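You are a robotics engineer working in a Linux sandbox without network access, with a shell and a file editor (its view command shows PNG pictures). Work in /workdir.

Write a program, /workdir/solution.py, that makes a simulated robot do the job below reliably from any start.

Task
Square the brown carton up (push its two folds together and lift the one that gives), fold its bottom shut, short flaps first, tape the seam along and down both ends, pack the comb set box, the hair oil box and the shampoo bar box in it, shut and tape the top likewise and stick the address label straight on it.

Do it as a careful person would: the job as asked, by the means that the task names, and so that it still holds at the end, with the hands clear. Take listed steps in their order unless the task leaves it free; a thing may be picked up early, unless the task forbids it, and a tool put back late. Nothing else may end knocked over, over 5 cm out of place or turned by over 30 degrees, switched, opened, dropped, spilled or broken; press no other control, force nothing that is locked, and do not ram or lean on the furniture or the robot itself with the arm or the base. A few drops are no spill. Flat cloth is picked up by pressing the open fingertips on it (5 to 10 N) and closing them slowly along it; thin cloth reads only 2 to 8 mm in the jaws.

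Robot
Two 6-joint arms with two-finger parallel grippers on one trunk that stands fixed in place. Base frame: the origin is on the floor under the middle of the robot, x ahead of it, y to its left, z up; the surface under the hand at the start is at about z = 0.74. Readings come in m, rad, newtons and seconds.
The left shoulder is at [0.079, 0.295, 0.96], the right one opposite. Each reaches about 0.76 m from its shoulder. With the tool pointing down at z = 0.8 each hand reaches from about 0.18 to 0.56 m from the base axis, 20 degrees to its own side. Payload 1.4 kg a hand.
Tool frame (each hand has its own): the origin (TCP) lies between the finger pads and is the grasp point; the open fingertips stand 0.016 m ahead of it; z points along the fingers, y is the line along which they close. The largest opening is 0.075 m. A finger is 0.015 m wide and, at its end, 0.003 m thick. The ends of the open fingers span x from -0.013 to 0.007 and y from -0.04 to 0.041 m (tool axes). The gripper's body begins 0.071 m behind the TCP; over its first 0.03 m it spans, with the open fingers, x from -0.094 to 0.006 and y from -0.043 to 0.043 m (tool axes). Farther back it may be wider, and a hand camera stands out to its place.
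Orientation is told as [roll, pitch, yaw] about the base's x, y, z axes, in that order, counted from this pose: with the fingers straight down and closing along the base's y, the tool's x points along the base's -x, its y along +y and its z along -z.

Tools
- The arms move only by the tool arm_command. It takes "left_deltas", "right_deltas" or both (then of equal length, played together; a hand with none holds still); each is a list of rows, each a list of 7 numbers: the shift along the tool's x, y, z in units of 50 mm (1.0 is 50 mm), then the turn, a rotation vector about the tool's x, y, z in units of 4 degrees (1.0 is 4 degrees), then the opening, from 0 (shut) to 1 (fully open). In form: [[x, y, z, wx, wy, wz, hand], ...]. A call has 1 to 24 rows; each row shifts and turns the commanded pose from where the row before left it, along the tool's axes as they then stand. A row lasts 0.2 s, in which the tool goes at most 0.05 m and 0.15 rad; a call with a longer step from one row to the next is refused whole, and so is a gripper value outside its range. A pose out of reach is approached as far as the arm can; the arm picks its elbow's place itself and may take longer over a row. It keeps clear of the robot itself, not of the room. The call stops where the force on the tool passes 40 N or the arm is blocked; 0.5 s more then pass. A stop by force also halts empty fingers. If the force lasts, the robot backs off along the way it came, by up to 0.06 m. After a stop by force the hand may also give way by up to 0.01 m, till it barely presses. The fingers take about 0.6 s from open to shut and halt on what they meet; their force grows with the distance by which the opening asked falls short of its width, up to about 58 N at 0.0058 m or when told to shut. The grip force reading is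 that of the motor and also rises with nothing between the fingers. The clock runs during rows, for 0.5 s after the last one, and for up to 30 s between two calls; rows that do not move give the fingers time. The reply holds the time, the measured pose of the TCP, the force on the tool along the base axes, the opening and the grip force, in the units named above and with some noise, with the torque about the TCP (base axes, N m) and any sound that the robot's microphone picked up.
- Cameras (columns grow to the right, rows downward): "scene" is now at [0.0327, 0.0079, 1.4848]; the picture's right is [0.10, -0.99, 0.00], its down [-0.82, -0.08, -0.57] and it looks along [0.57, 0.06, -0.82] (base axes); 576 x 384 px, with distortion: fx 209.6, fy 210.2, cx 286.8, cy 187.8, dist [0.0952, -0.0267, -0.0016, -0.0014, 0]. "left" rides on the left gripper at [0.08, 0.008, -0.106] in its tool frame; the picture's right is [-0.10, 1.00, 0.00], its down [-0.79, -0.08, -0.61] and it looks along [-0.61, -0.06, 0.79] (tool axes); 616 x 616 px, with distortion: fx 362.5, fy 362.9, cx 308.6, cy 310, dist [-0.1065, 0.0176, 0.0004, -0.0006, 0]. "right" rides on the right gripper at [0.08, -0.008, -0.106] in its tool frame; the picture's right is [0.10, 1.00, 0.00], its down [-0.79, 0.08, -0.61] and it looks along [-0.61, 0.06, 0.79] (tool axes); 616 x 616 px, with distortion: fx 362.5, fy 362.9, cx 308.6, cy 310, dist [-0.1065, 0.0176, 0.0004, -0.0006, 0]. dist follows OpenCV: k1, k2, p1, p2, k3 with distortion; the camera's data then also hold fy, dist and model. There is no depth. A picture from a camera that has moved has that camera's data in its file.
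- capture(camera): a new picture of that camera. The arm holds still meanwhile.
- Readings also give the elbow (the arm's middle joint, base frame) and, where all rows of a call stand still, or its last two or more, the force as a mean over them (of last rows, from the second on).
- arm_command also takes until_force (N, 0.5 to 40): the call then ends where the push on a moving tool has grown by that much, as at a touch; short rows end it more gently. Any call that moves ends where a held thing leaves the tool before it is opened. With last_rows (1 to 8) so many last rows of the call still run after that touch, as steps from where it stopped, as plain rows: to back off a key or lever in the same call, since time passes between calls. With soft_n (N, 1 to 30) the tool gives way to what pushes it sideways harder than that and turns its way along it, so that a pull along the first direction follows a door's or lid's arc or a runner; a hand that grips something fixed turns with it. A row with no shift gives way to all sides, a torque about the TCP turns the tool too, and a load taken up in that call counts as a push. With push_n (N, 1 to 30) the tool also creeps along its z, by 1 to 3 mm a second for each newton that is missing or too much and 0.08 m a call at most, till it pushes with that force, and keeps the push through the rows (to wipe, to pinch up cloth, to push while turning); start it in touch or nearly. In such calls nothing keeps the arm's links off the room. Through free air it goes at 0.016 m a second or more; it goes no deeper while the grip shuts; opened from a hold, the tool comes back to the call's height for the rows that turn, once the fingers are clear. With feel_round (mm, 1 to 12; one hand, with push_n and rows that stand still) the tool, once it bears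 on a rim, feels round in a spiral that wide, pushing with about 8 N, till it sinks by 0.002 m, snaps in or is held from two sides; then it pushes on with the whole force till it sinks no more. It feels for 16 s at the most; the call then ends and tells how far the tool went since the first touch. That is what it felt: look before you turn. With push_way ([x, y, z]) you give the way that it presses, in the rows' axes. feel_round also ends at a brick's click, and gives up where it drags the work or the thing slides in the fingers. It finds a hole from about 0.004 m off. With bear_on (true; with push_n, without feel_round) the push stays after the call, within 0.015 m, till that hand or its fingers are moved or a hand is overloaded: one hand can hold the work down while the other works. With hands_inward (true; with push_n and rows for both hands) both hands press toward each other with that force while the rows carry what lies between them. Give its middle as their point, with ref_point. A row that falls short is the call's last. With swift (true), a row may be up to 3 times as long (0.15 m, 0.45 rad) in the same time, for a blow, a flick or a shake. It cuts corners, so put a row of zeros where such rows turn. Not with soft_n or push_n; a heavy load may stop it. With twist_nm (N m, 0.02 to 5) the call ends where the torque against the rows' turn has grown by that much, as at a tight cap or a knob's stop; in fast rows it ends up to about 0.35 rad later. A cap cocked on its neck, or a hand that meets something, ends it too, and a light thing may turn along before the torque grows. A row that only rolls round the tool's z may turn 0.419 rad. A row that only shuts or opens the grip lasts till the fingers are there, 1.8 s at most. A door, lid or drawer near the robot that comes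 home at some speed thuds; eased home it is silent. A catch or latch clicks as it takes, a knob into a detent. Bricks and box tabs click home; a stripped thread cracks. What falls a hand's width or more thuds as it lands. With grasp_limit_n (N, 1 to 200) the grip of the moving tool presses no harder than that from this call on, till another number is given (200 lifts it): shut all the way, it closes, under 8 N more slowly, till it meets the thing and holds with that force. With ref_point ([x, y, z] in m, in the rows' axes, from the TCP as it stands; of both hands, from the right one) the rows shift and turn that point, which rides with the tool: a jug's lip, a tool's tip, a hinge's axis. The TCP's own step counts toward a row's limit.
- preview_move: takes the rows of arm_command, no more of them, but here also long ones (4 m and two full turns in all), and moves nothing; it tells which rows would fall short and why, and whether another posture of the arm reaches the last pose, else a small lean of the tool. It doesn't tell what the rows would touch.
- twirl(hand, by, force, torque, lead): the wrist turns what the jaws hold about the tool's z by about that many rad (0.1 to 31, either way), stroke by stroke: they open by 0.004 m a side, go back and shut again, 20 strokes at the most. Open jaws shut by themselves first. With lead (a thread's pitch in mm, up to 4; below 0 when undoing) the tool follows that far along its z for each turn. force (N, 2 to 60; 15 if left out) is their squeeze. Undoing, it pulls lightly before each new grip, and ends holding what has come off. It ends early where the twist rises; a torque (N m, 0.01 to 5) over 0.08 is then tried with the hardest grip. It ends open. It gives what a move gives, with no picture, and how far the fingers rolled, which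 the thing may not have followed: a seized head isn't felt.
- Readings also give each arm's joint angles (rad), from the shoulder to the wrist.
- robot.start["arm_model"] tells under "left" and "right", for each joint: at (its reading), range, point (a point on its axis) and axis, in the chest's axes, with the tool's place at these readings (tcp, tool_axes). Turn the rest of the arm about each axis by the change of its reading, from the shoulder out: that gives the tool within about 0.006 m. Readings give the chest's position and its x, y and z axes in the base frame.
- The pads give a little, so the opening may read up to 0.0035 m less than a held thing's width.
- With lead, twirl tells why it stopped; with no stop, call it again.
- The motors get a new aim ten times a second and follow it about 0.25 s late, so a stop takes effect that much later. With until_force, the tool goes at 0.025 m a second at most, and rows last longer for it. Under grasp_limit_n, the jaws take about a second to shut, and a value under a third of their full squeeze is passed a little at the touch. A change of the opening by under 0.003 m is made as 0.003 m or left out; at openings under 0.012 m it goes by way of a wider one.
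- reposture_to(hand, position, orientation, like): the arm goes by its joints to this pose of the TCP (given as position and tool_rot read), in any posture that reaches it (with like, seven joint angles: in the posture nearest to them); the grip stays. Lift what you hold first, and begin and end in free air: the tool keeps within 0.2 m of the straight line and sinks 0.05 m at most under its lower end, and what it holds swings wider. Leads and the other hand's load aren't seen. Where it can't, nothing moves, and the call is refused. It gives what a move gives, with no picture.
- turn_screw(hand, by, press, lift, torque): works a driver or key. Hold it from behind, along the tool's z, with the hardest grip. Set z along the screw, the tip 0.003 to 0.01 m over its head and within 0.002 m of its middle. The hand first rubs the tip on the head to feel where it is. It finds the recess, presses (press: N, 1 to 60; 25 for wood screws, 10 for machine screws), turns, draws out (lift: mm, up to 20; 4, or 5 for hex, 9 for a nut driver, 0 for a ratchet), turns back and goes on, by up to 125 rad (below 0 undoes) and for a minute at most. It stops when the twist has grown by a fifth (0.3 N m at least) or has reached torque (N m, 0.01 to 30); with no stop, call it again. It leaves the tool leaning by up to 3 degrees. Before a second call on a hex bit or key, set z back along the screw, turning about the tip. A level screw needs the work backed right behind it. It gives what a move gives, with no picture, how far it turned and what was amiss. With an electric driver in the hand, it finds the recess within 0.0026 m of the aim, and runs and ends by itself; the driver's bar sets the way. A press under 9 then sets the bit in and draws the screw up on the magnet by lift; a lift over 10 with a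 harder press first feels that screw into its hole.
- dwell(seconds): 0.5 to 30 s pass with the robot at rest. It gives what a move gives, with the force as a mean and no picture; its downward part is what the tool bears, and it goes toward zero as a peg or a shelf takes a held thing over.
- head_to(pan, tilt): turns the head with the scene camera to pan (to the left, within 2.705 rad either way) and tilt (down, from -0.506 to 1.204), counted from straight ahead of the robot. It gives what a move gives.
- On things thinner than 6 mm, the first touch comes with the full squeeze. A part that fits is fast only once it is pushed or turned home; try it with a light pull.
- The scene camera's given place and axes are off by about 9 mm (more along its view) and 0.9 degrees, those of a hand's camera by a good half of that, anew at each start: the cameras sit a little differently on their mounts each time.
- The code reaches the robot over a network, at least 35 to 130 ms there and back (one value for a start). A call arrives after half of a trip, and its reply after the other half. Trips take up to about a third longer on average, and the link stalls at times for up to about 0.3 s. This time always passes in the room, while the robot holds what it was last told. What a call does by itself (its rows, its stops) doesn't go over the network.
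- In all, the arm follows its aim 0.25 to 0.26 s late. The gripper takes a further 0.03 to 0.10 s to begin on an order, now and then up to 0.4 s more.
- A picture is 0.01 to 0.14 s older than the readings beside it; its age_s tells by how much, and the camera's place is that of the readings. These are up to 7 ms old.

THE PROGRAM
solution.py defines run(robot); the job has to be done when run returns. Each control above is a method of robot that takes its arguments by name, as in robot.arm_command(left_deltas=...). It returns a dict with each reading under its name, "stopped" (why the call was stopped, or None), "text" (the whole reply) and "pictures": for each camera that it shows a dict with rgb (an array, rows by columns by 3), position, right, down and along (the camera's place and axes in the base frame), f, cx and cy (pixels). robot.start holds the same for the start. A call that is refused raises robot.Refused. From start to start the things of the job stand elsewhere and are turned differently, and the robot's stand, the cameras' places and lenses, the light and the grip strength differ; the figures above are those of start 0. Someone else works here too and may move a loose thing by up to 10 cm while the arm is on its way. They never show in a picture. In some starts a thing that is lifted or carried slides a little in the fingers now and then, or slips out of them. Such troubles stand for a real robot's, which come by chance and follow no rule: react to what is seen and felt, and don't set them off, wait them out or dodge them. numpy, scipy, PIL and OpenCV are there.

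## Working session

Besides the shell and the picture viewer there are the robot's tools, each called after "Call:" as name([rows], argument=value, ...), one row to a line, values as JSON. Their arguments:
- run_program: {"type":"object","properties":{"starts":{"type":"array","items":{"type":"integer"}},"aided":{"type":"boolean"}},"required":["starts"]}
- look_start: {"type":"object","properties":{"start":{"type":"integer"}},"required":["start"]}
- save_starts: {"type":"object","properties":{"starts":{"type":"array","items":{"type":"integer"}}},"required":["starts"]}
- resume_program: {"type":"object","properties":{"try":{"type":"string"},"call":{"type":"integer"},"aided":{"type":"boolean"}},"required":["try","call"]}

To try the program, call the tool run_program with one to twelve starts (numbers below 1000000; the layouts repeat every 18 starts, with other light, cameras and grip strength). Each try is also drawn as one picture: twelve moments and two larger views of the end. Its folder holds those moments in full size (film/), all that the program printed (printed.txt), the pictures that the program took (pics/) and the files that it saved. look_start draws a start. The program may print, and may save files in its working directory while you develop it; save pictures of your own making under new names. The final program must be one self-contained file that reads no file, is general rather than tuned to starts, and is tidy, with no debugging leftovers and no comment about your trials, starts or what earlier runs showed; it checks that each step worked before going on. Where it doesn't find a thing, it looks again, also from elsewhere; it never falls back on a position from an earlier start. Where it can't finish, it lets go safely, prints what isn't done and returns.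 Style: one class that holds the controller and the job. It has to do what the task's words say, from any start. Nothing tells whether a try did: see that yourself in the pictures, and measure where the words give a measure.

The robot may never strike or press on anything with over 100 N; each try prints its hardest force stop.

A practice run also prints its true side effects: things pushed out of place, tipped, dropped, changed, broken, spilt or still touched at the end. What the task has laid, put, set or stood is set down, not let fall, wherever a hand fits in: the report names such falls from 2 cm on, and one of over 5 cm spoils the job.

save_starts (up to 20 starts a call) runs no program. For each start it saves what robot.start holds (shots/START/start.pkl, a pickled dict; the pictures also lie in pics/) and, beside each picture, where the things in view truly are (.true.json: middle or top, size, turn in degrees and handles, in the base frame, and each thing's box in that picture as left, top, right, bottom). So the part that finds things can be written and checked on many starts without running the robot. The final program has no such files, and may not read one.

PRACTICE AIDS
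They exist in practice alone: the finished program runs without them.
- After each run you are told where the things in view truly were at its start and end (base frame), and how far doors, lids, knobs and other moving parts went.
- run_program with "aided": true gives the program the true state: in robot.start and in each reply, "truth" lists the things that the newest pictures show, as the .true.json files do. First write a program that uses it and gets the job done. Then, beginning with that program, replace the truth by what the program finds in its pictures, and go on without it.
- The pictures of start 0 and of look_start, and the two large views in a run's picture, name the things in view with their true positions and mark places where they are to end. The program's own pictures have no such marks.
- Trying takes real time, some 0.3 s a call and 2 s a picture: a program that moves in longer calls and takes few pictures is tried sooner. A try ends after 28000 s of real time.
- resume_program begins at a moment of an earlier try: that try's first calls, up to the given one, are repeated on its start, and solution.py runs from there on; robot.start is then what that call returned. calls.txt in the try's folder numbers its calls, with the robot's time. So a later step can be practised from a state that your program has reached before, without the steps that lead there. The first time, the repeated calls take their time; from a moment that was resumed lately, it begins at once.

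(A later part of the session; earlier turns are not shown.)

View /workdir/tmp/m.png

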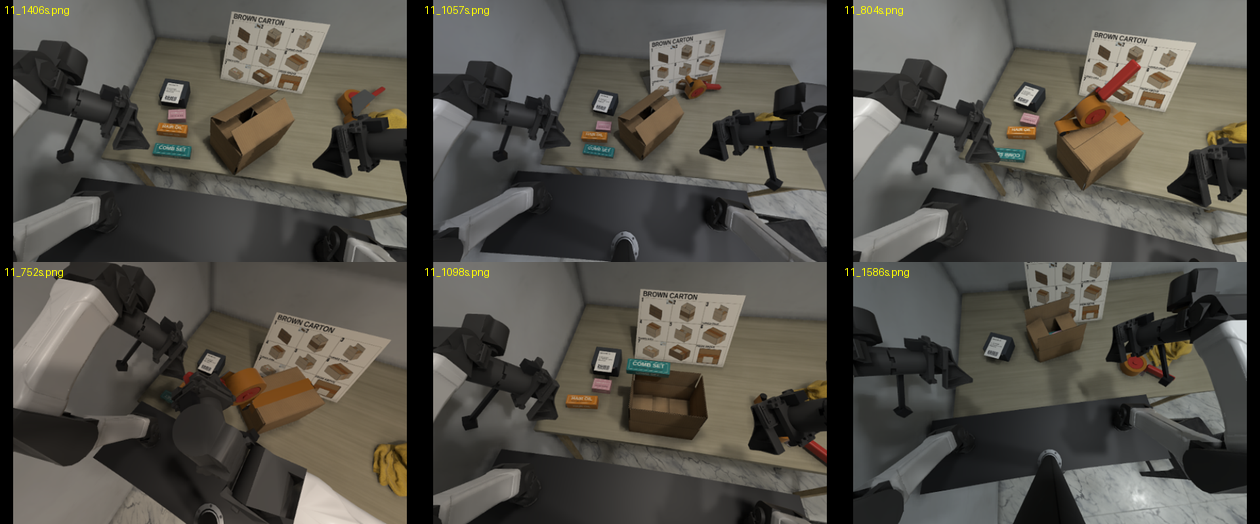

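```bash
cd /workdir && ls && wc -l src/*
```

```text
b.sh
build.sh
dev.py
exp
final.sh
l.sh
lib.py
log.txt
old
p.sh
pics
runs
shots
solution.py
src
start0
steps.py
tmp
v.sh
   259 src/00_head.py
   248 src/10_motion.py
    74 src/15_travel.py
   126 src/20_calib.py
   263 src/25_things.py
    65 src/30_survey.py
   136 src/35_look.py
   131 src/38_plan.py
   179 src/40_square.py
    82 src/45_flaps.py
   179 src/50_tape.py
   140 src/55_pack.py
   236 src/60_job.py
     4 src/90_run.py
  2122 total
```

```bash
cd /workdir && cat src/00_head.py src/10_motion.py src/15_travel.py
```

```text
"""Square up, fold, tape, pack and label a brown carton with two arms.

The robot first calibrates its arms and cameras against each other. It knows each thing as a set of boxes, whose
outline it fits to the pictures. Every step is rehearsed on that model, to choose where and how it can be done.
"""
import contextlib
import copy
import functools
import itertools
import re

import cv2
import numpy as np
from scipy.ndimage import binary_dilation, binary_fill_holes
from scipy.sparse import coo_matrix
from scipy.sparse.csgraph import connected_components
from scipy.spatial.transform import Rotation

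X, Y, Z = np.eye(3)
CORNERS = np.array(list(itertools.product((-0.5, 0.5), repeat=3)))
TABLE = 0.74
MAP, CELL = ((-0.15, 1.0), (-0.85, 0.85)), 0.004

# The robot.
HANDS = ("left", "right")
CAMERAS = HANDS + ("scene",)
SIDE = {"left": 1.0, "right": -1.0}
TOOL_DOWN = np.diag([-1.0, 1.0, -1.0])
FULL_OPENING = 0.075
TIP = np.array([-0.002, 0.0, 0.016])
JOINT_LOW = np.array([-2.583, -1.536, 0.035, -1.536, 0.035, -2.059])
JOINT_HIGH = np.array([3.019, 2.059, 3.054, 1.536, 3.107, 2.059])
JOINT_FLEX = np.array([0, 0.0012, 0, 0.0075, 0.016, 0.016])
JOINT_STIFFNESS = np.array([80.0, 80.0, 80.0, 10.0, 10.0, 10.0])
JOINT_FRICTION = np.array([0.004, 0.010, 0.010, 0.007, 0.007, 0.006])
TRUNK = ((-.07, 0, .828), (.46, .86, .076))

# Balls (x, y, z, radius) that fill the arm: a finger, from its pad; the hand, in the tool's frame; the wrist motor.
FINGER_BALLS = np.array([(-.002, .003, .011, .005), (-.008, .007, -.008, .008), (-.030, .007, -.016, .007),
                         (-.006, .011, -.032, .012), (-.055, .012, -.038, .011), (-.005, .014, -.058, .015),
                         (-.045, .014, -.060, .016), (-.080, .014, -.060, .016)])
HAND_BALLS = np.array([(-.062, 0, -.104, .038), (-.026, 0, -.104, .038), (-.044, 0, -.125, .036),
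                       (-.044, 0, -.170, .034), (.035, 0, -.122, .012), (.083, 0, -.118, .021)])
WRIST_BALLS = np.array([(.045, 0, .031), (.080, 0, .033), (.050, .045, .032)])

# How far the true robot may differ from its readings: joint offsets, arm base, camera shift and camera turn.
ARM_SPREAD = [0.01, 0.012, 0.015, 0.04, 0.03, 0.04] + [0.015] * 3 + [0.004, 0.004, 0.008] + [0.006] * 3
ERROR_SPREAD = np.array(ARM_SPREAD * 2 + [0.007, 0.007, 0.012] + [0.01] * 3)

# Joint angles (degrees, the same for both arms) that show the table from all sides, high above the things on it.
REST = (0, -17, 103, 79, 90, 0)
SURVEY = ((12, -36, 154, 27, 67, 59), (-13, -39, 124, 66, 40, 66), (14, 2, 118, 36, 86, 109),
          (30, -13, 88, 72, 75, 79), (23, 24, 95, 54, 87, 64), (42, -8, 117, 60, 106, 30),
          (25, 25, 88, 62, 88, 1), (39, -6, 146, -12, 101, -86), (6, 11, 108, 44, 76, -60),
          (22, 25, 87, 64, 89, -87), (17, 13, 86, 51, 77, -90), (20, -24, 97, 72, 95, -67))

# Places of the left wrist (the right one's are mirrored) from which the hands watch the work.
LOOKOUTS = ((0.22, 0.32, 1.2), (0.33, 0.22, 1.27), (0.30, 0.36, 1.12))

# Colours as (log red/green, log blue/green), counted from the table's.
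COLOURS = {"table": [(0, 0)], "grey": [(-.05, .17)], "brown": [(.165, -.16)], "pink": [(.2, .21)],
           "orange": [(.29, -.42), (.37, -.7), (.42, -1.0)], "yellow": [(.12, -.55), (.19, -.9), (.26, -1.3)],
           "teal": [(-.35, .15), (-.8, .17)], "red": [(.7, .05), (1.1, .03)]}
LOOKS = {"carton": ("brown",), "comb set box": ("teal",), "hair oil box": ("orange",), "shampoo bar box": ("pink",),
         "label": ("white",), "gun": ("red", "pink")}

# The things. The carton's length lies along its seam; its flaps count near, left, far, right.
LENGTH, WIDTH, HEIGHT, FLAP, BOARD = 0.240, 0.170, 0.101, 0.0845, 0.004
ANGLES = {"corner": 6, "near": 7, "left": 8, "far": 9, "right": 10}
BOXES = {"comb set box": (.048, .150, .026), "hair oil box": (.042, .125, .040), "shampoo bar box": (.054, .078, .032)}
LABEL = (.114, .076, .001)
FEEDER = ((.026, 0, -.0378), (.118, .120, .0745))
HUB, ROLLER, HANDLE, GRIP = np.array([(.039, .009, .0555), (.142, -.053, .029), (-.085, -.018, .0325), (-.06, -.018, .022)])
GUN_BALLS = np.array([(x, y, z, .013) for x, y in ((.142, -.053), (.125, -.03)) for z in (.012, .042)]
                     + [(.038 + .03 * np.cos(a), .008 + .03 * np.sin(a), .027, .028) for a in np.arange(6) * np.pi / 3]
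                     + [(x, -.018, .029, .016) for x in (-.05, -.08, -.11, -.14)])
ON_TABLE = np.array([.01, .01, 0, 0, 0, 5])
LEAFLET = (.420, .285, 18)
GUN_WEIGHT, GUN_CENTRE, GUN_HEIGHT = 4.2, np.array([.03, -.005, .027]), 0.057

# The job. A crease springs back to a part of the angle at which it was held; boxes go to the far wall (1), the near
# wall (-1) or between the two; the fingertips reach so deep below a box's top.
SPRING, CLAMP, TAPING_GRIP = 0.675, 5.0, (180, -15)
WALL = {"comb set box": 1, "hair oil box": -1, "shampoo bar box": 0}
DEPTH = {"comb set box": 0.017, "hair oil box": 0.017, "shampoo bar box": 0.012}
MOST_STRAIN, TRIES = 8.0, 5
STANDING = ("upside down", "upright")
STATIONS = {"squaring": (0.47, -0.04, 0), "upside down": (0.42, -0.06, 12),
            "taping": (0.415, -0.075, 48), "turning": (0.41, -0.05, 5), "packing": (0.42, -0.04, 5),
            "upright": (0.45, -0.135, 6), "gun": (0.38, -0.53, 45), "flipping": (0.41, -0.42, 185)}
CHANGING = ("aim", "opening", "push", "load", "carried", "working_point", "held", "grasp", "things", "stance", "touched",
            "gun_home")


def unit(v):
    v = np.asarray(v, float)
    return v / np.linalg.norm(v)


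def rot(axis, degrees):
    return cv2.Rodrigues(unit(axis) * np.radians(degrees))[0]


def pose(position=(0, 0, 0), rotation=np.eye(3)):
    frame = np.eye(4)
    frame[:3, :3] = rotation
    frame[:3, 3] = position
    return frame


def on_table(x, y, yaw):
    return pose((x, y, TABLE), rot(Z, yaw))


def yaw_of(frame):
    return np.degrees(np.arctan2(frame[1, 0], frame[0, 0]))


def wrapped(degrees, period=360):
    return (degrees + period / 2) % period - period / 2


def inverse(frame):
    return pose(-frame[:3, :3].T @ frame[:3, 3], frame[:3, :3].T)


def apply(frame, points):
    return np.asarray(points, float) @ frame[:3, :3].T + frame[:3, 3]


def shifted(frame, shift):
    return pose(frame[:3, 3] + np.asarray(shift, float), frame[:3, :3])


def turn_between(a, b):
    """Rotation vector, in the axes of frame a, that turns it into frame b."""
    return Rotation.from_matrix(a[:3, :3].T @ b[:3, :3]).as_rotvec()


def blend(a, b, t):
    return pose(a[:3, 3] + t * (b[:3, 3] - a[:3, 3]), a[:3, :3] @ cv2.Rodrigues(turn_between(a, b) * t)[0])


def tool_axes(fingers, camera_side):
    """Tool rotation with z along `fingers` and x (the camera's side) towards `camera_side`."""
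    z = unit(fingers)
    x = unit(np.asarray(camera_side, float) - z * np.dot(z, camera_side))
    return np.column_stack([x, np.cross(z, x), z])


def down(yaw=0.0, lean=0.0):
    """Fingers down, turned by yaw, their tips leaning away from the camera's side by lean (degrees)."""
    return rot(Z, yaw) @ rot(Y, -lean) @ TOOL_DOWN


def tip_at(point, rotation):
    """Tool pose that puts the fingertips at a point."""
    return pose(np.asarray(point, float) - rotation @ TIP, rotation)


def touch(frame, point, rotation, force=(0, 0, 0), finger=0):
    """Waypoint with the fingertips at a point of a frame, exerting a force; finger ±1 means one open finger's tip."""
    return frame @ tip_at(point, rotation) @ pose(-0.0385 * finger * Y), frame[:3, :3] @ force


def solids(boxes):
    """Frames and sizes of a list of boxes, as two arrays."""
    return np.array([b[0] for b in boxes]).reshape(-1, 4, 4), np.array([b[1] for b in boxes], float).reshape(-1, 3)


def distances(points, frames, sizes):
    """Distance of each point from each box (negative inside)."""
    beyond = np.abs(np.einsum("mji,nmj->nmi", frames[:, :3, :3], points[:, None] - frames[:, :3, 3])) - sizes / 2
    return np.linalg.norm(np.maximum(beyond, 0), axis=2) + np.minimum(beyond.max(axis=2), 0)


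def first_hit(origin, lines, frames, sizes):
    """How far each line runs from its origin before it meets one of the boxes."""
    start = np.einsum("mji,...mj->...mi", frames[:, :3, :3], origin[..., None, :] - frames[:, :3, 3])
    along = (lines @ frames[:, :3, :3]).transpose(1, 0, 2) + 1e-12
    a, b = (-sizes / 2 - start) / along, (sizes / 2 - start) / along
    enter, leave = np.minimum(a, b).max(2), np.maximum(a, b).min(2)
    return np.where((enter <= leave) & (enter > 0), enter, np.inf).min(1, initial=np.inf)


def edge_points(sizes, step):
    """Points along the edges of boxes: the box of each, its place in that box and the edge's direction."""
    found = []
    for index, size in enumerate(sizes):
        for axis in np.flatnonzero(size > 0.008):
            count = int(size[axis] / step) + 1
            grid = [(np.arange(count) + 0.5) / count - 0.5 if i == axis else (-0.5, 0.5) for i in range(3)]
            found += [(index, *(size * p), axis) for p in itertools.product(*grid)]
    found = np.array(found)
    return found[:, 0].astype(int), found[:, 1:4], np.eye(3)[found[:, 4].astype(int)]


def placed(frames, points):
    """Each point moved by its own frame."""
    return np.einsum("nij,nj->ni", frames[:, :3, :3], points) + frames[:, :3, 3]


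def newton_step(residuals, x, nudge=1e-4):
    """One Gauss-Newton step towards the least squares of a function."""
    here = residuals(x)
    slopes = np.column_stack([(residuals(x + nudge * e) - here) / nudge for e in np.eye(len(x))])
    return -np.linalg.solve(slopes.T @ slopes, slopes.T @ here)


def minimise(cost, start, low, high, enough=-np.inf, finest=0.03):
    """Pattern search within bounds; cost(x, best) may give up as soon as it is past the best so far."""
    chance, x, best, stride = np.random.default_rng(0), start, cost(start, np.inf), 0.32
    while stride > finest and best > enough:
        before, axes = best, np.eye(len(x))
        for way in np.vstack([axes, -axes, chance.normal(size=(2 * len(x), len(x))) / 2]):
            trial = np.clip(x + stride * (high - low) * way, low, high)
            value = cost(trial, best) if best > enough and np.any(trial != x) else best
            if value < best:
                x, best = trial, value
        if before - best < 0.02 * abs(before) + 0.01:
            stride /= 2
    return x, best


class Failed(Exception):
    """A step of the job could not be done."""


class CartonPacker:
    def __init__(self, robot):
        self.robot = robot
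        self.state = robot.start
        self.chest = np.array(self.state["chest position"], float)
        self.command = {h: self.reading(h) for h in HANDS}
        self.aim = dict(self.command)
        self.opening = {h: self.width(h) for h in HANDS}
        self.push = {h: np.zeros(3) for h in HANDS}
        self.drag = {h: np.zeros(6) for h in HANDS}
        self.errors = self.split_errors(np.zeros(len(ERROR_SPREAD)))
        self.mount = {h: inverse(self.command[h]) @ self.given_frame(self.state["pictures"][h]) for h in HANDS}
        self.table_colour = {}
        self.working_point = {h: TIP for h in HANDS}
        self.load = {h: (0.0, TIP) for h in HANDS}
        self.carried = {h: np.zeros((0, 4)) for h in HANDS}
        self.things = {}
        self.colours = dict(LOOKS)
        self.fixtures = {}
        self.table_corner = None
        self.stance = "lying"
        self.held = {h: None for h in HANDS}
        self.grasp = {h: np.eye(4) for h in HANDS}
        self.gun_home = None
        self.sounds, self.lost = "", None
        self.creased = set()
        self.last_seen = {}
        self.leeway, self.astray = 0.012, set()
        self.touched = ()
        self.rehearsing = False
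        self.strains, self.tolerated = {}, np.inf

    # ------------------------------------------------------------------ kinematics

    def reading(self, hand):
        turn = Rotation.from_euler("xyz", self.state[hand + "_tool_rot"]).as_matrix()
        return pose(self.state[hand + "_position"], turn @ TOOL_DOWN)

    def force(self, hand):
        return np.array(self.state[hand + "_contact_force"], float)

    def width(self, hand):
        return self.state[hand + "_gripper_width"]

    def links(self, hand, q):
        """Tool pose for joint angles, with a point and the axis of every joint."""
        side = SIDE[hand]
        offsets = ((0.06, 0.3 * side, 0), (0.02, 0, 0), (0, 0, 0.264), (-0.06, 0, 0.245), (0, 0, -0.074), (0, 0, 0))
        local_axes = (-side * Z, Y, Y, Y, side * X, side * Z)
        point, turn, points, axes = self.chest, np.eye(3), [], []
        for offset, axis, angle in zip(offsets, local_axes, q - (0, 0, 0, np.pi, np.pi / 2, 0)):
            point = point + turn @ offset
            points.append(point)
            axes.append(turn @ axis)
            turn = turn @ cv2.Rodrigues(axis * angle)[0]
        turn = turn @ TOOL_DOWN
        return pose(point + turn @ (0.044, 0, 0.1663), turn), np.array(points), np.array(axes)

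    def joints_for(self, hand, frame):
        """Joint angles for a tool pose and their least distance from a limit (negative: out of reach)."""
        side = SIDE[hand]
        wrist = apply(frame, (-0.044, 0, -0.1663)) - self.chest - (0.06, 0.3 * side, 0)
        azimuth = np.arctan2(wrist[1], wrist[0])
        c, s = np.cos(azimuth), np.sin(azimuth)
        m = np.array([[c, s, 0], [-s, c, 0], [0, 0, 1]]) @ frame[:3, :3] @ TOOL_DOWN
        pitch = np.pi + np.arctan2(m[0, 2], m[2, 2])
        if pitch > 1.7 * np.pi:
            pitch -= 2 * np.pi
        sway = -np.arcsin(np.clip(m[1, 2], -1, 1))
        roll = np.arctan2(m[1, 0], m[1, 1])
        out = np.hypot(wrist[0], wrist[1]) - 0.02 - 0.074 * np.sin(pitch)
        up = wrist[2] - 0.074 * np.cos(pitch)
        upper, fore = 0.264, np.hypot(0.245, 0.06)
        cosine = (out ** 2 + up ** 2 - upper ** 2 - fore ** 2) / (2 * upper * fore)
        bend = np.arccos(np.clip(cosine, -1, 1))
        shoulder = np.arctan2(out, up) - np.arctan2(fore * np.sin(bend), upper + fore * np.cos(bend))
        elbow = bend + np.arctan2(0.06, 0.245)
        q = np.array([-side * azimuth, shoulder, elbow, pitch - shoulder - elbow, np.pi / 2 + side * sway, side * roll])
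        margin = min(np.min(q - JOINT_LOW), np.min(JOINT_HIGH - q), 4 * (0.985 - cosine))
        return q, margin

    def torques(self, hand, q, *loads):
        """Joint torques from forces, each given with its point of attack in the tool's frame."""
        frame, points, axes = self.links(hand, q)
        return np.sum(axes * sum(np.cross(apply(frame, at) - points, force) for force, at in loads), axis=1)

    def sag(self, hand, q):
        """How far the weight of the hand and its load bends each joint beyond its reading."""
        weight, centre = self.load[hand]
        return JOINT_FLEX * self.torques(hand, q, (-11.0 * Z, (-0.04, 0, -0.13)), (-weight * Z, centre))

    def true_pose(self, hand, q, errors=None):
        errors = self.errors[hand] if errors is None else errors
        return shifted(self.links(hand, q + errors[:6] + self.sag(hand, q))[0], errors[6:9])

    def motor_angles(self, hand, frame):
        """Joint readings at which the tool truly has this pose."""
        q = self.joints_for(hand, shifted(frame, -self.errors[hand][6:9]))[0]
        return q - self.errors[hand][:6] - self.sag(hand, q)

    def tool(self, hand):
        return self.true_pose(hand, self.joints_for(hand, self.reading(hand))[0])

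    def reach(self, hand, frames):
        """The least margin to the joints' limits over these tool poses."""
        worst = np.inf
        for frame in frames:
            q, margin = self.joints_for(hand, shifted(frame, -self.errors[hand][6:9]))
            q = q - self.errors[hand][:6]
            worst = min(worst, margin, np.min(q - JOINT_LOW), np.min(JOINT_HIGH - q))
        return worst

    def balls(self, hand, frame, opening, loaded=True):
        """Centres and radii of balls that fill an arm, from the fingertips to the upper arm."""
        q = self.joints_for(hand, frame)[0]
        _, points, axes = self.links(hand, q)
        finger = FINGER_BALLS + (0, max(opening, self.size(self.held[hand])[0]) / 2, 0, 0)
        on_tool = np.vstack([finger, finger * (1, -1, 1, 1), HAND_BALLS] + [self.carried[hand]] * loaded)
        shoulder, elbow, fore, wrist = points[1:5]
        motor = wrist + np.outer(WRIST_BALLS[:, 0], SIDE[hand] * axes[4]) + np.outer(WRIST_BALLS[:, 1], unit(fore - wrist))
        arm = np.vstack([np.linspace(fore, elbow, 6), np.linspace(elbow, shoulder, 6)[1:4]])
        radii = np.r_[on_tool[:, 3], WRIST_BALLS[:, 2], .042, .032, .03, .032, .04, .045, .04, .04, .04]
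        return np.vstack([apply(frame, on_tool[:, :3]), motor, arm]), radii

    def body_gap(self, hand, frame, arm):
        """Spare room between an arm's balls and the trunk, the head's column and the arm's own foot.

        The robot also minds that room itself, at the pose that it takes itself to have.
        """
        def gap(centres, radii):
            trunk = distances(centres, *solids([(pose(TRUNK[0]), TRUNK[1])]))[:, 0]
            column = np.hypot(centres[:, 0] + 0.04, centres[:, 1]) - 0.025
            from_foot = centres - (0.06, 0.3 * SIDE[hand], 0.965)
            foot = np.linalg.norm(np.c_[from_foot[:, :2], np.maximum(from_foot[:, 2], 0)], axis=1) - 0.055
            return np.min((np.minimum.reduce([trunk, column, foot]) - radii)[:-8])

        if gap(*arm) > 0.06:
            return gap(*arm) - self.leeway
        centres, radii = self.balls(hand, self.commanded(hand, frame), self.opening[hand], False)
        return min(gap(*arm), gap(centres, radii + self.leeway - 0.009 * (np.arange(len(radii)) < 2 * len(FINGER_BALLS))))

    @staticmethod
    def gap_between(one, other):
        return np.min(np.linalg.norm(one[0][:, None] - other[0], axis=2) - one[1][:, None] - other[1])

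    # ------------------------------------------------------------------ motion

    def call(self, name, **arguments):
        if self.rehearsing:
            return self.state
        try:
            reply = getattr(self.robot, name)(**arguments)
        except self.robot.Refused as refusal:
            raise Failed(f"the robot refused a call ({refusal})") from None
        self.sounds += "".join(line for line in reply["text"].splitlines() if line.startswith("heard"))
        if "time_s" in reply:
            self.state = reply
        return reply

    def check(self, condition, complaint):
        if not (condition or self.rehearsing):
            raise Failed(complaint)

    def wait(self, seconds):
        self.call("dwell", seconds=seconds)

    def grip(self, hand, opening, force=200):
        """Work the fingers alone, and wait till they are there."""
        self.opening[hand] = opening
        self.send({hand + "_deltas": [[0] * 6 + [opening / FULL_OPENING]], "grasp_limit_n": force})

    def both(self, path, speed=1.0):
        """Move both hands, each along the path that a function gives for its side."""
        self.move(path(SIDE["left"]), path(SIDE["right"]), speed)

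    def move(self, left=None, right=None, speed=1.0):
        """Lead the hands through waypoints.

        A waypoint is a tool pose, an opening (m), a force for the fingertips to exert (N), or a tuple of these.
        """
        paths = {h: p if isinstance(p, list) else [p] for h, p in zip(HANDS, (left, right)) if p is not None}
        rows = {h: [] for h in paths}
        at = {h: (self.opening[h], self.push[h], self.aim[h]) for h in paths}
        for i in range(max(map(len, paths.values()))):
            goals, count = {h: list(at[h]) for h in paths}, 1
            for h, path in paths.items():
                entry = path[min(i, len(path) - 1)]
                for part in entry if isinstance(entry, tuple) else (entry,):
                    goals[h][np.ndim(part)] = part
                size = max(np.linalg.norm(goals[h][2][:3, 3] - at[h][2][:3, 3]) / 0.035,
                           np.linalg.norm(turn_between(at[h][2], goals[h][2])) / 0.11)
                size += np.linalg.norm(goals[h][1] - at[h][1]) / 6
                count = max(count, int(np.ceil(size / (2.5 if self.rehearsing else speed) - 1e-6)))
            for h in paths:
                for t in np.arange(1, count + 1) / count:
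                    rows[h].append((goals[h][0], at[h][1] + t * (goals[h][1] - at[h][1]), blend(at[h][2], goals[h][2], t)))
            at = goals
        (self.judge if self.rehearsing else self.play)(rows)

    def play(self, rows):
        """Send rows of (opening, force, pose)."""
        for first in range(0, len(next(iter(rows.values()))), 24):
            deltas, sent = {h + "_deltas": [] for h in rows}, {h: [] for h in rows}
            for h, listed in rows.items():
                before = self.motor_angles(h, self.aim[h])
                for self.opening[h], self.push[h], self.aim[h] in listed[first:first + 24]:
                    q = self.motor_angles(h, self.aim[h])
                    self.drag[h] = np.clip(self.drag[h] + 2 * (q - before), -JOINT_FRICTION, JOINT_FRICTION)
                    deltas[h + "_deltas"].append(self.row(h, q))
                    sent[h].append((self.opening[h], self.push[h], self.command[h]))
                    before = q
            self.send(deltas, sent)

    def send(self, deltas, sent=None):
        """Make a call of rows. Where it is cut short, work out from what was sent how the robot is now commanded."""
        reply = self.call("arm_command", **deltas)
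        why = reply["stopped"] or "".join(re.findall(".*out of reach.*", reply["text"]))
        if not why:
            return
        row = re.search(r"row (\d+)", why)
        for h in sent if sent and row else ():
            self.opening[h], self.push[h], self.command[h] = sent[h][min(int(row[1]), len(sent[h])) - 1]
        for h in HANDS:
            if reply["stopped"]:
                self.command[h], self.push[h], self.astray = self.reading(h), np.zeros(3), set()
            elif f"{h} hand" in why:
                self.command[h] = self.links(h, self.pushing(h, self.joints_for(h, self.reading(h))[0]))[0]
                self.astray.add(h)
            if reply["stopped"] or h + "_deltas" in deltas:
                self.aim[h], self.drag[h] = self.tool(h), np.zeros(6)
        self.leeway += 0.002 * ("would meet" in why)
        raise Failed(f"the arms were stopped ({why.split(';')[0]})")

    def pushing(self, hand, q):
        """The joint angles to command, for the soft joints to bear the load and exert the force at these."""
        weight, centre = self.load[hand]
        return q + self.torques(hand, q, (self.push[hand], self.working_point[hand]), (weight * Z, centre)) / JOINT_STIFFNESS

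    def row(self, hand, q):
        """The row that commands these joint readings, with allowance for friction and for the force to exert."""
        q = self.pushing(hand, q) + self.drag[hand]
        frame = self.links(hand, np.clip(q, JOINT_LOW + 0.002, JOINT_HIGH - 0.002))[0]
        shift = apply(inverse(self.command[hand]), frame[:3, 3])
        turn = turn_between(self.command[hand], frame)
        part = 1 / max(1.0, np.linalg.norm(shift) / 0.049, np.linalg.norm(turn) / 0.148)
        self.command[hand] = blend(self.command[hand], frame, part)
        opening = np.clip(self.opening[hand] / FULL_OPENING, 0, 1)
        return [float(v) for v in (*(part * shift / 0.05), *(part * np.degrees(turn) / 4), opening)]

    def commanded(self, hand, frame):
        """The pose that the robot takes itself to be told, for the tool to have this one."""
        return self.links(hand, self.pushing(hand, self.motor_angles(hand, frame)))[0]

    def follow(self, hand, path, slack, complaint, speed=1.0):
        """Lead a hand through waypoints, as long as it keeps up with them."""
        for waypoint in path:
            self.move(**{hand: waypoint}, speed=speed)
            self.check(np.linalg.norm(self.miss(hand)) < slack, complaint)

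    def miss(self, hand):
        """Where the working point is, counted from where it is meant to be."""
        if self.rehearsing:
            return np.zeros(3)
        return apply(self.tool(hand), self.working_point[hand]) - apply(self.aim[hand], self.working_point[hand])

    def settle(self, *hands, tolerance=0.0012):
        """In free air, take up what the joints' friction has left of the last motion."""
        for _ in range(4):
            off = [h for h in hands if np.linalg.norm(self.miss(h)) > tolerance]
            if not off:
                return
            deltas = {}
            for h in off:
                wanted = self.motor_angles(h, self.aim[h])
                lag = wanted - self.joints_for(h, self.reading(h))[0]
                self.drag[h] = np.clip(self.drag[h] + lag, -JOINT_FRICTION - 0.03, JOINT_FRICTION + 0.03)
                deltas[h + "_deltas"] = [self.row(h, wanted)]
            self.send(deltas)


    # ------------------------------------------------------------------ ways through free air

    def by_joints(self, hand, start, end):
        """Tool poses on the way that turns every joint evenly, from one set of angles to another."""
        count = int(np.abs(start - end).max() / 0.095) + 1
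        return (self.true_pose(hand, start + (end - start) * t) for t in np.arange(1, count + 1) / count)

    def way(self, hand, goal, opening):
        """Joint angles that lead to a goal clear of everything known, or None. A tree of ways grows from each end."""
        other, boxes, ends = HANDS[hand == "left"], self.surroundings(), (self.aim[hand], goal)
        other = self.balls(other, self.aim[other], self.opening[other])

        def gaps(frame):
            centres, radii = self.balls(hand, frame, opening)
            return np.r_[self.gap_between((centres, radii), other) - self.leeway, self.body_gap(hand, frame, (centres, radii)),
                         np.min(distances(centres, *boxes) - radii[:, None], axis=0)]

        def clear(frame):
            needed = [gap + 0.1 * max(0.02, np.linalg.norm(frame[:3, 3] - end[:3, 3])) - 0.005 for gap, end in zip(tight, ends)]
            return np.all(gaps(frame) > np.minimum(np.minimum(*needed), 0.022))

        def free(start, end):
            return all(map(clear, self.by_joints(hand, start, end)))

        tight, chance = [gaps(end) for end in ends], np.random.default_rng(0)
        trees = [[[self.motor_angles(hand, end)]] for end in ends]
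        for i in range(2500):
            branch = trees[i % 2][chance.integers(len(trees[i % 2]))]
            if i:
                stride = chance.choice((0.04, 0.1, 0.25))
                frame = self.true_pose(hand, branch[-1] + chance.normal(size=6) * stride * chance.integers(2))
                frame = shifted(frame, (chance.normal(size=3) + 0.7 * Z) * stride / 4)
                q = self.motor_angles(hand, frame)
                if self.reach(hand, [frame]) < 0.04 or not free(branch[-1], q):
                    continue
                branch = branch + [q]
                trees[i % 2].append(branch)
            facing = min(trees[1 - i % 2], key=lambda b: np.linalg.norm(b[-1] - branch[-1]))
            if free(branch[-1], facing[-1]):
                stops = (branch + facing[::-1])[::-1 if i % 2 else 1]
                for k in range(len(stops) - 2, 0, -1):
                    if free(stops[k - 1], stops[k + 1]):
                        del stops[k]
                return stops
        return None

    def travel(self, hand, goal, opening=None):
        """Go to a pose through free air, with a short halt at each bend of the way."""
        opening = self.opening[hand] if opening is None else opening
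        if self.rehearsing:
            return self.judge({hand: [(opening, 0 * Z, goal)]})
        for tries_left in (2, 1, 0):
            narrow = min(opening, self.opening[hand])
            stops = self.way(hand, goal, narrow)
            self.check(stops, f"the {hand} arm finds no free way")
            legs = [list(self.by_joints(hand, start, end)) for start, end in zip(stops, stops[1:])]
            path = [frame for leg in legs for frame in leg + leg[-1:]][:-2]
            try:
                return self.move(**{hand: [(frame, narrow, 0 * Z) for frame in path] + [(goal, opening, 0 * Z)]}, speed=1.25)
            except Failed:
                if self.state["stopped"] or not tries_left:
                    raise

    def regain_command(self, hand):
        """A pose out of reach leaves the robot with a command that is not known; tell it the present one outright."""
        frame = self.command[hand]
        lag = self.joints_for(hand, frame)[0] - self.pushing(hand, self.joints_for(hand, self.reading(hand))[0])
        if hand not in self.astray and np.abs(lag).max() < 0.045:
            return
        with contextlib.suppress(Failed):
            self.call("reposture_to", hand=hand, position=frame[:3, 3].tolist(), like=self.state[hand + "_joint angles"],
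                      orientation=Rotation.from_matrix(frame[:3, :3] @ TOOL_DOWN).as_euler("xyz").tolist())
            self.astray.discard(hand)
```

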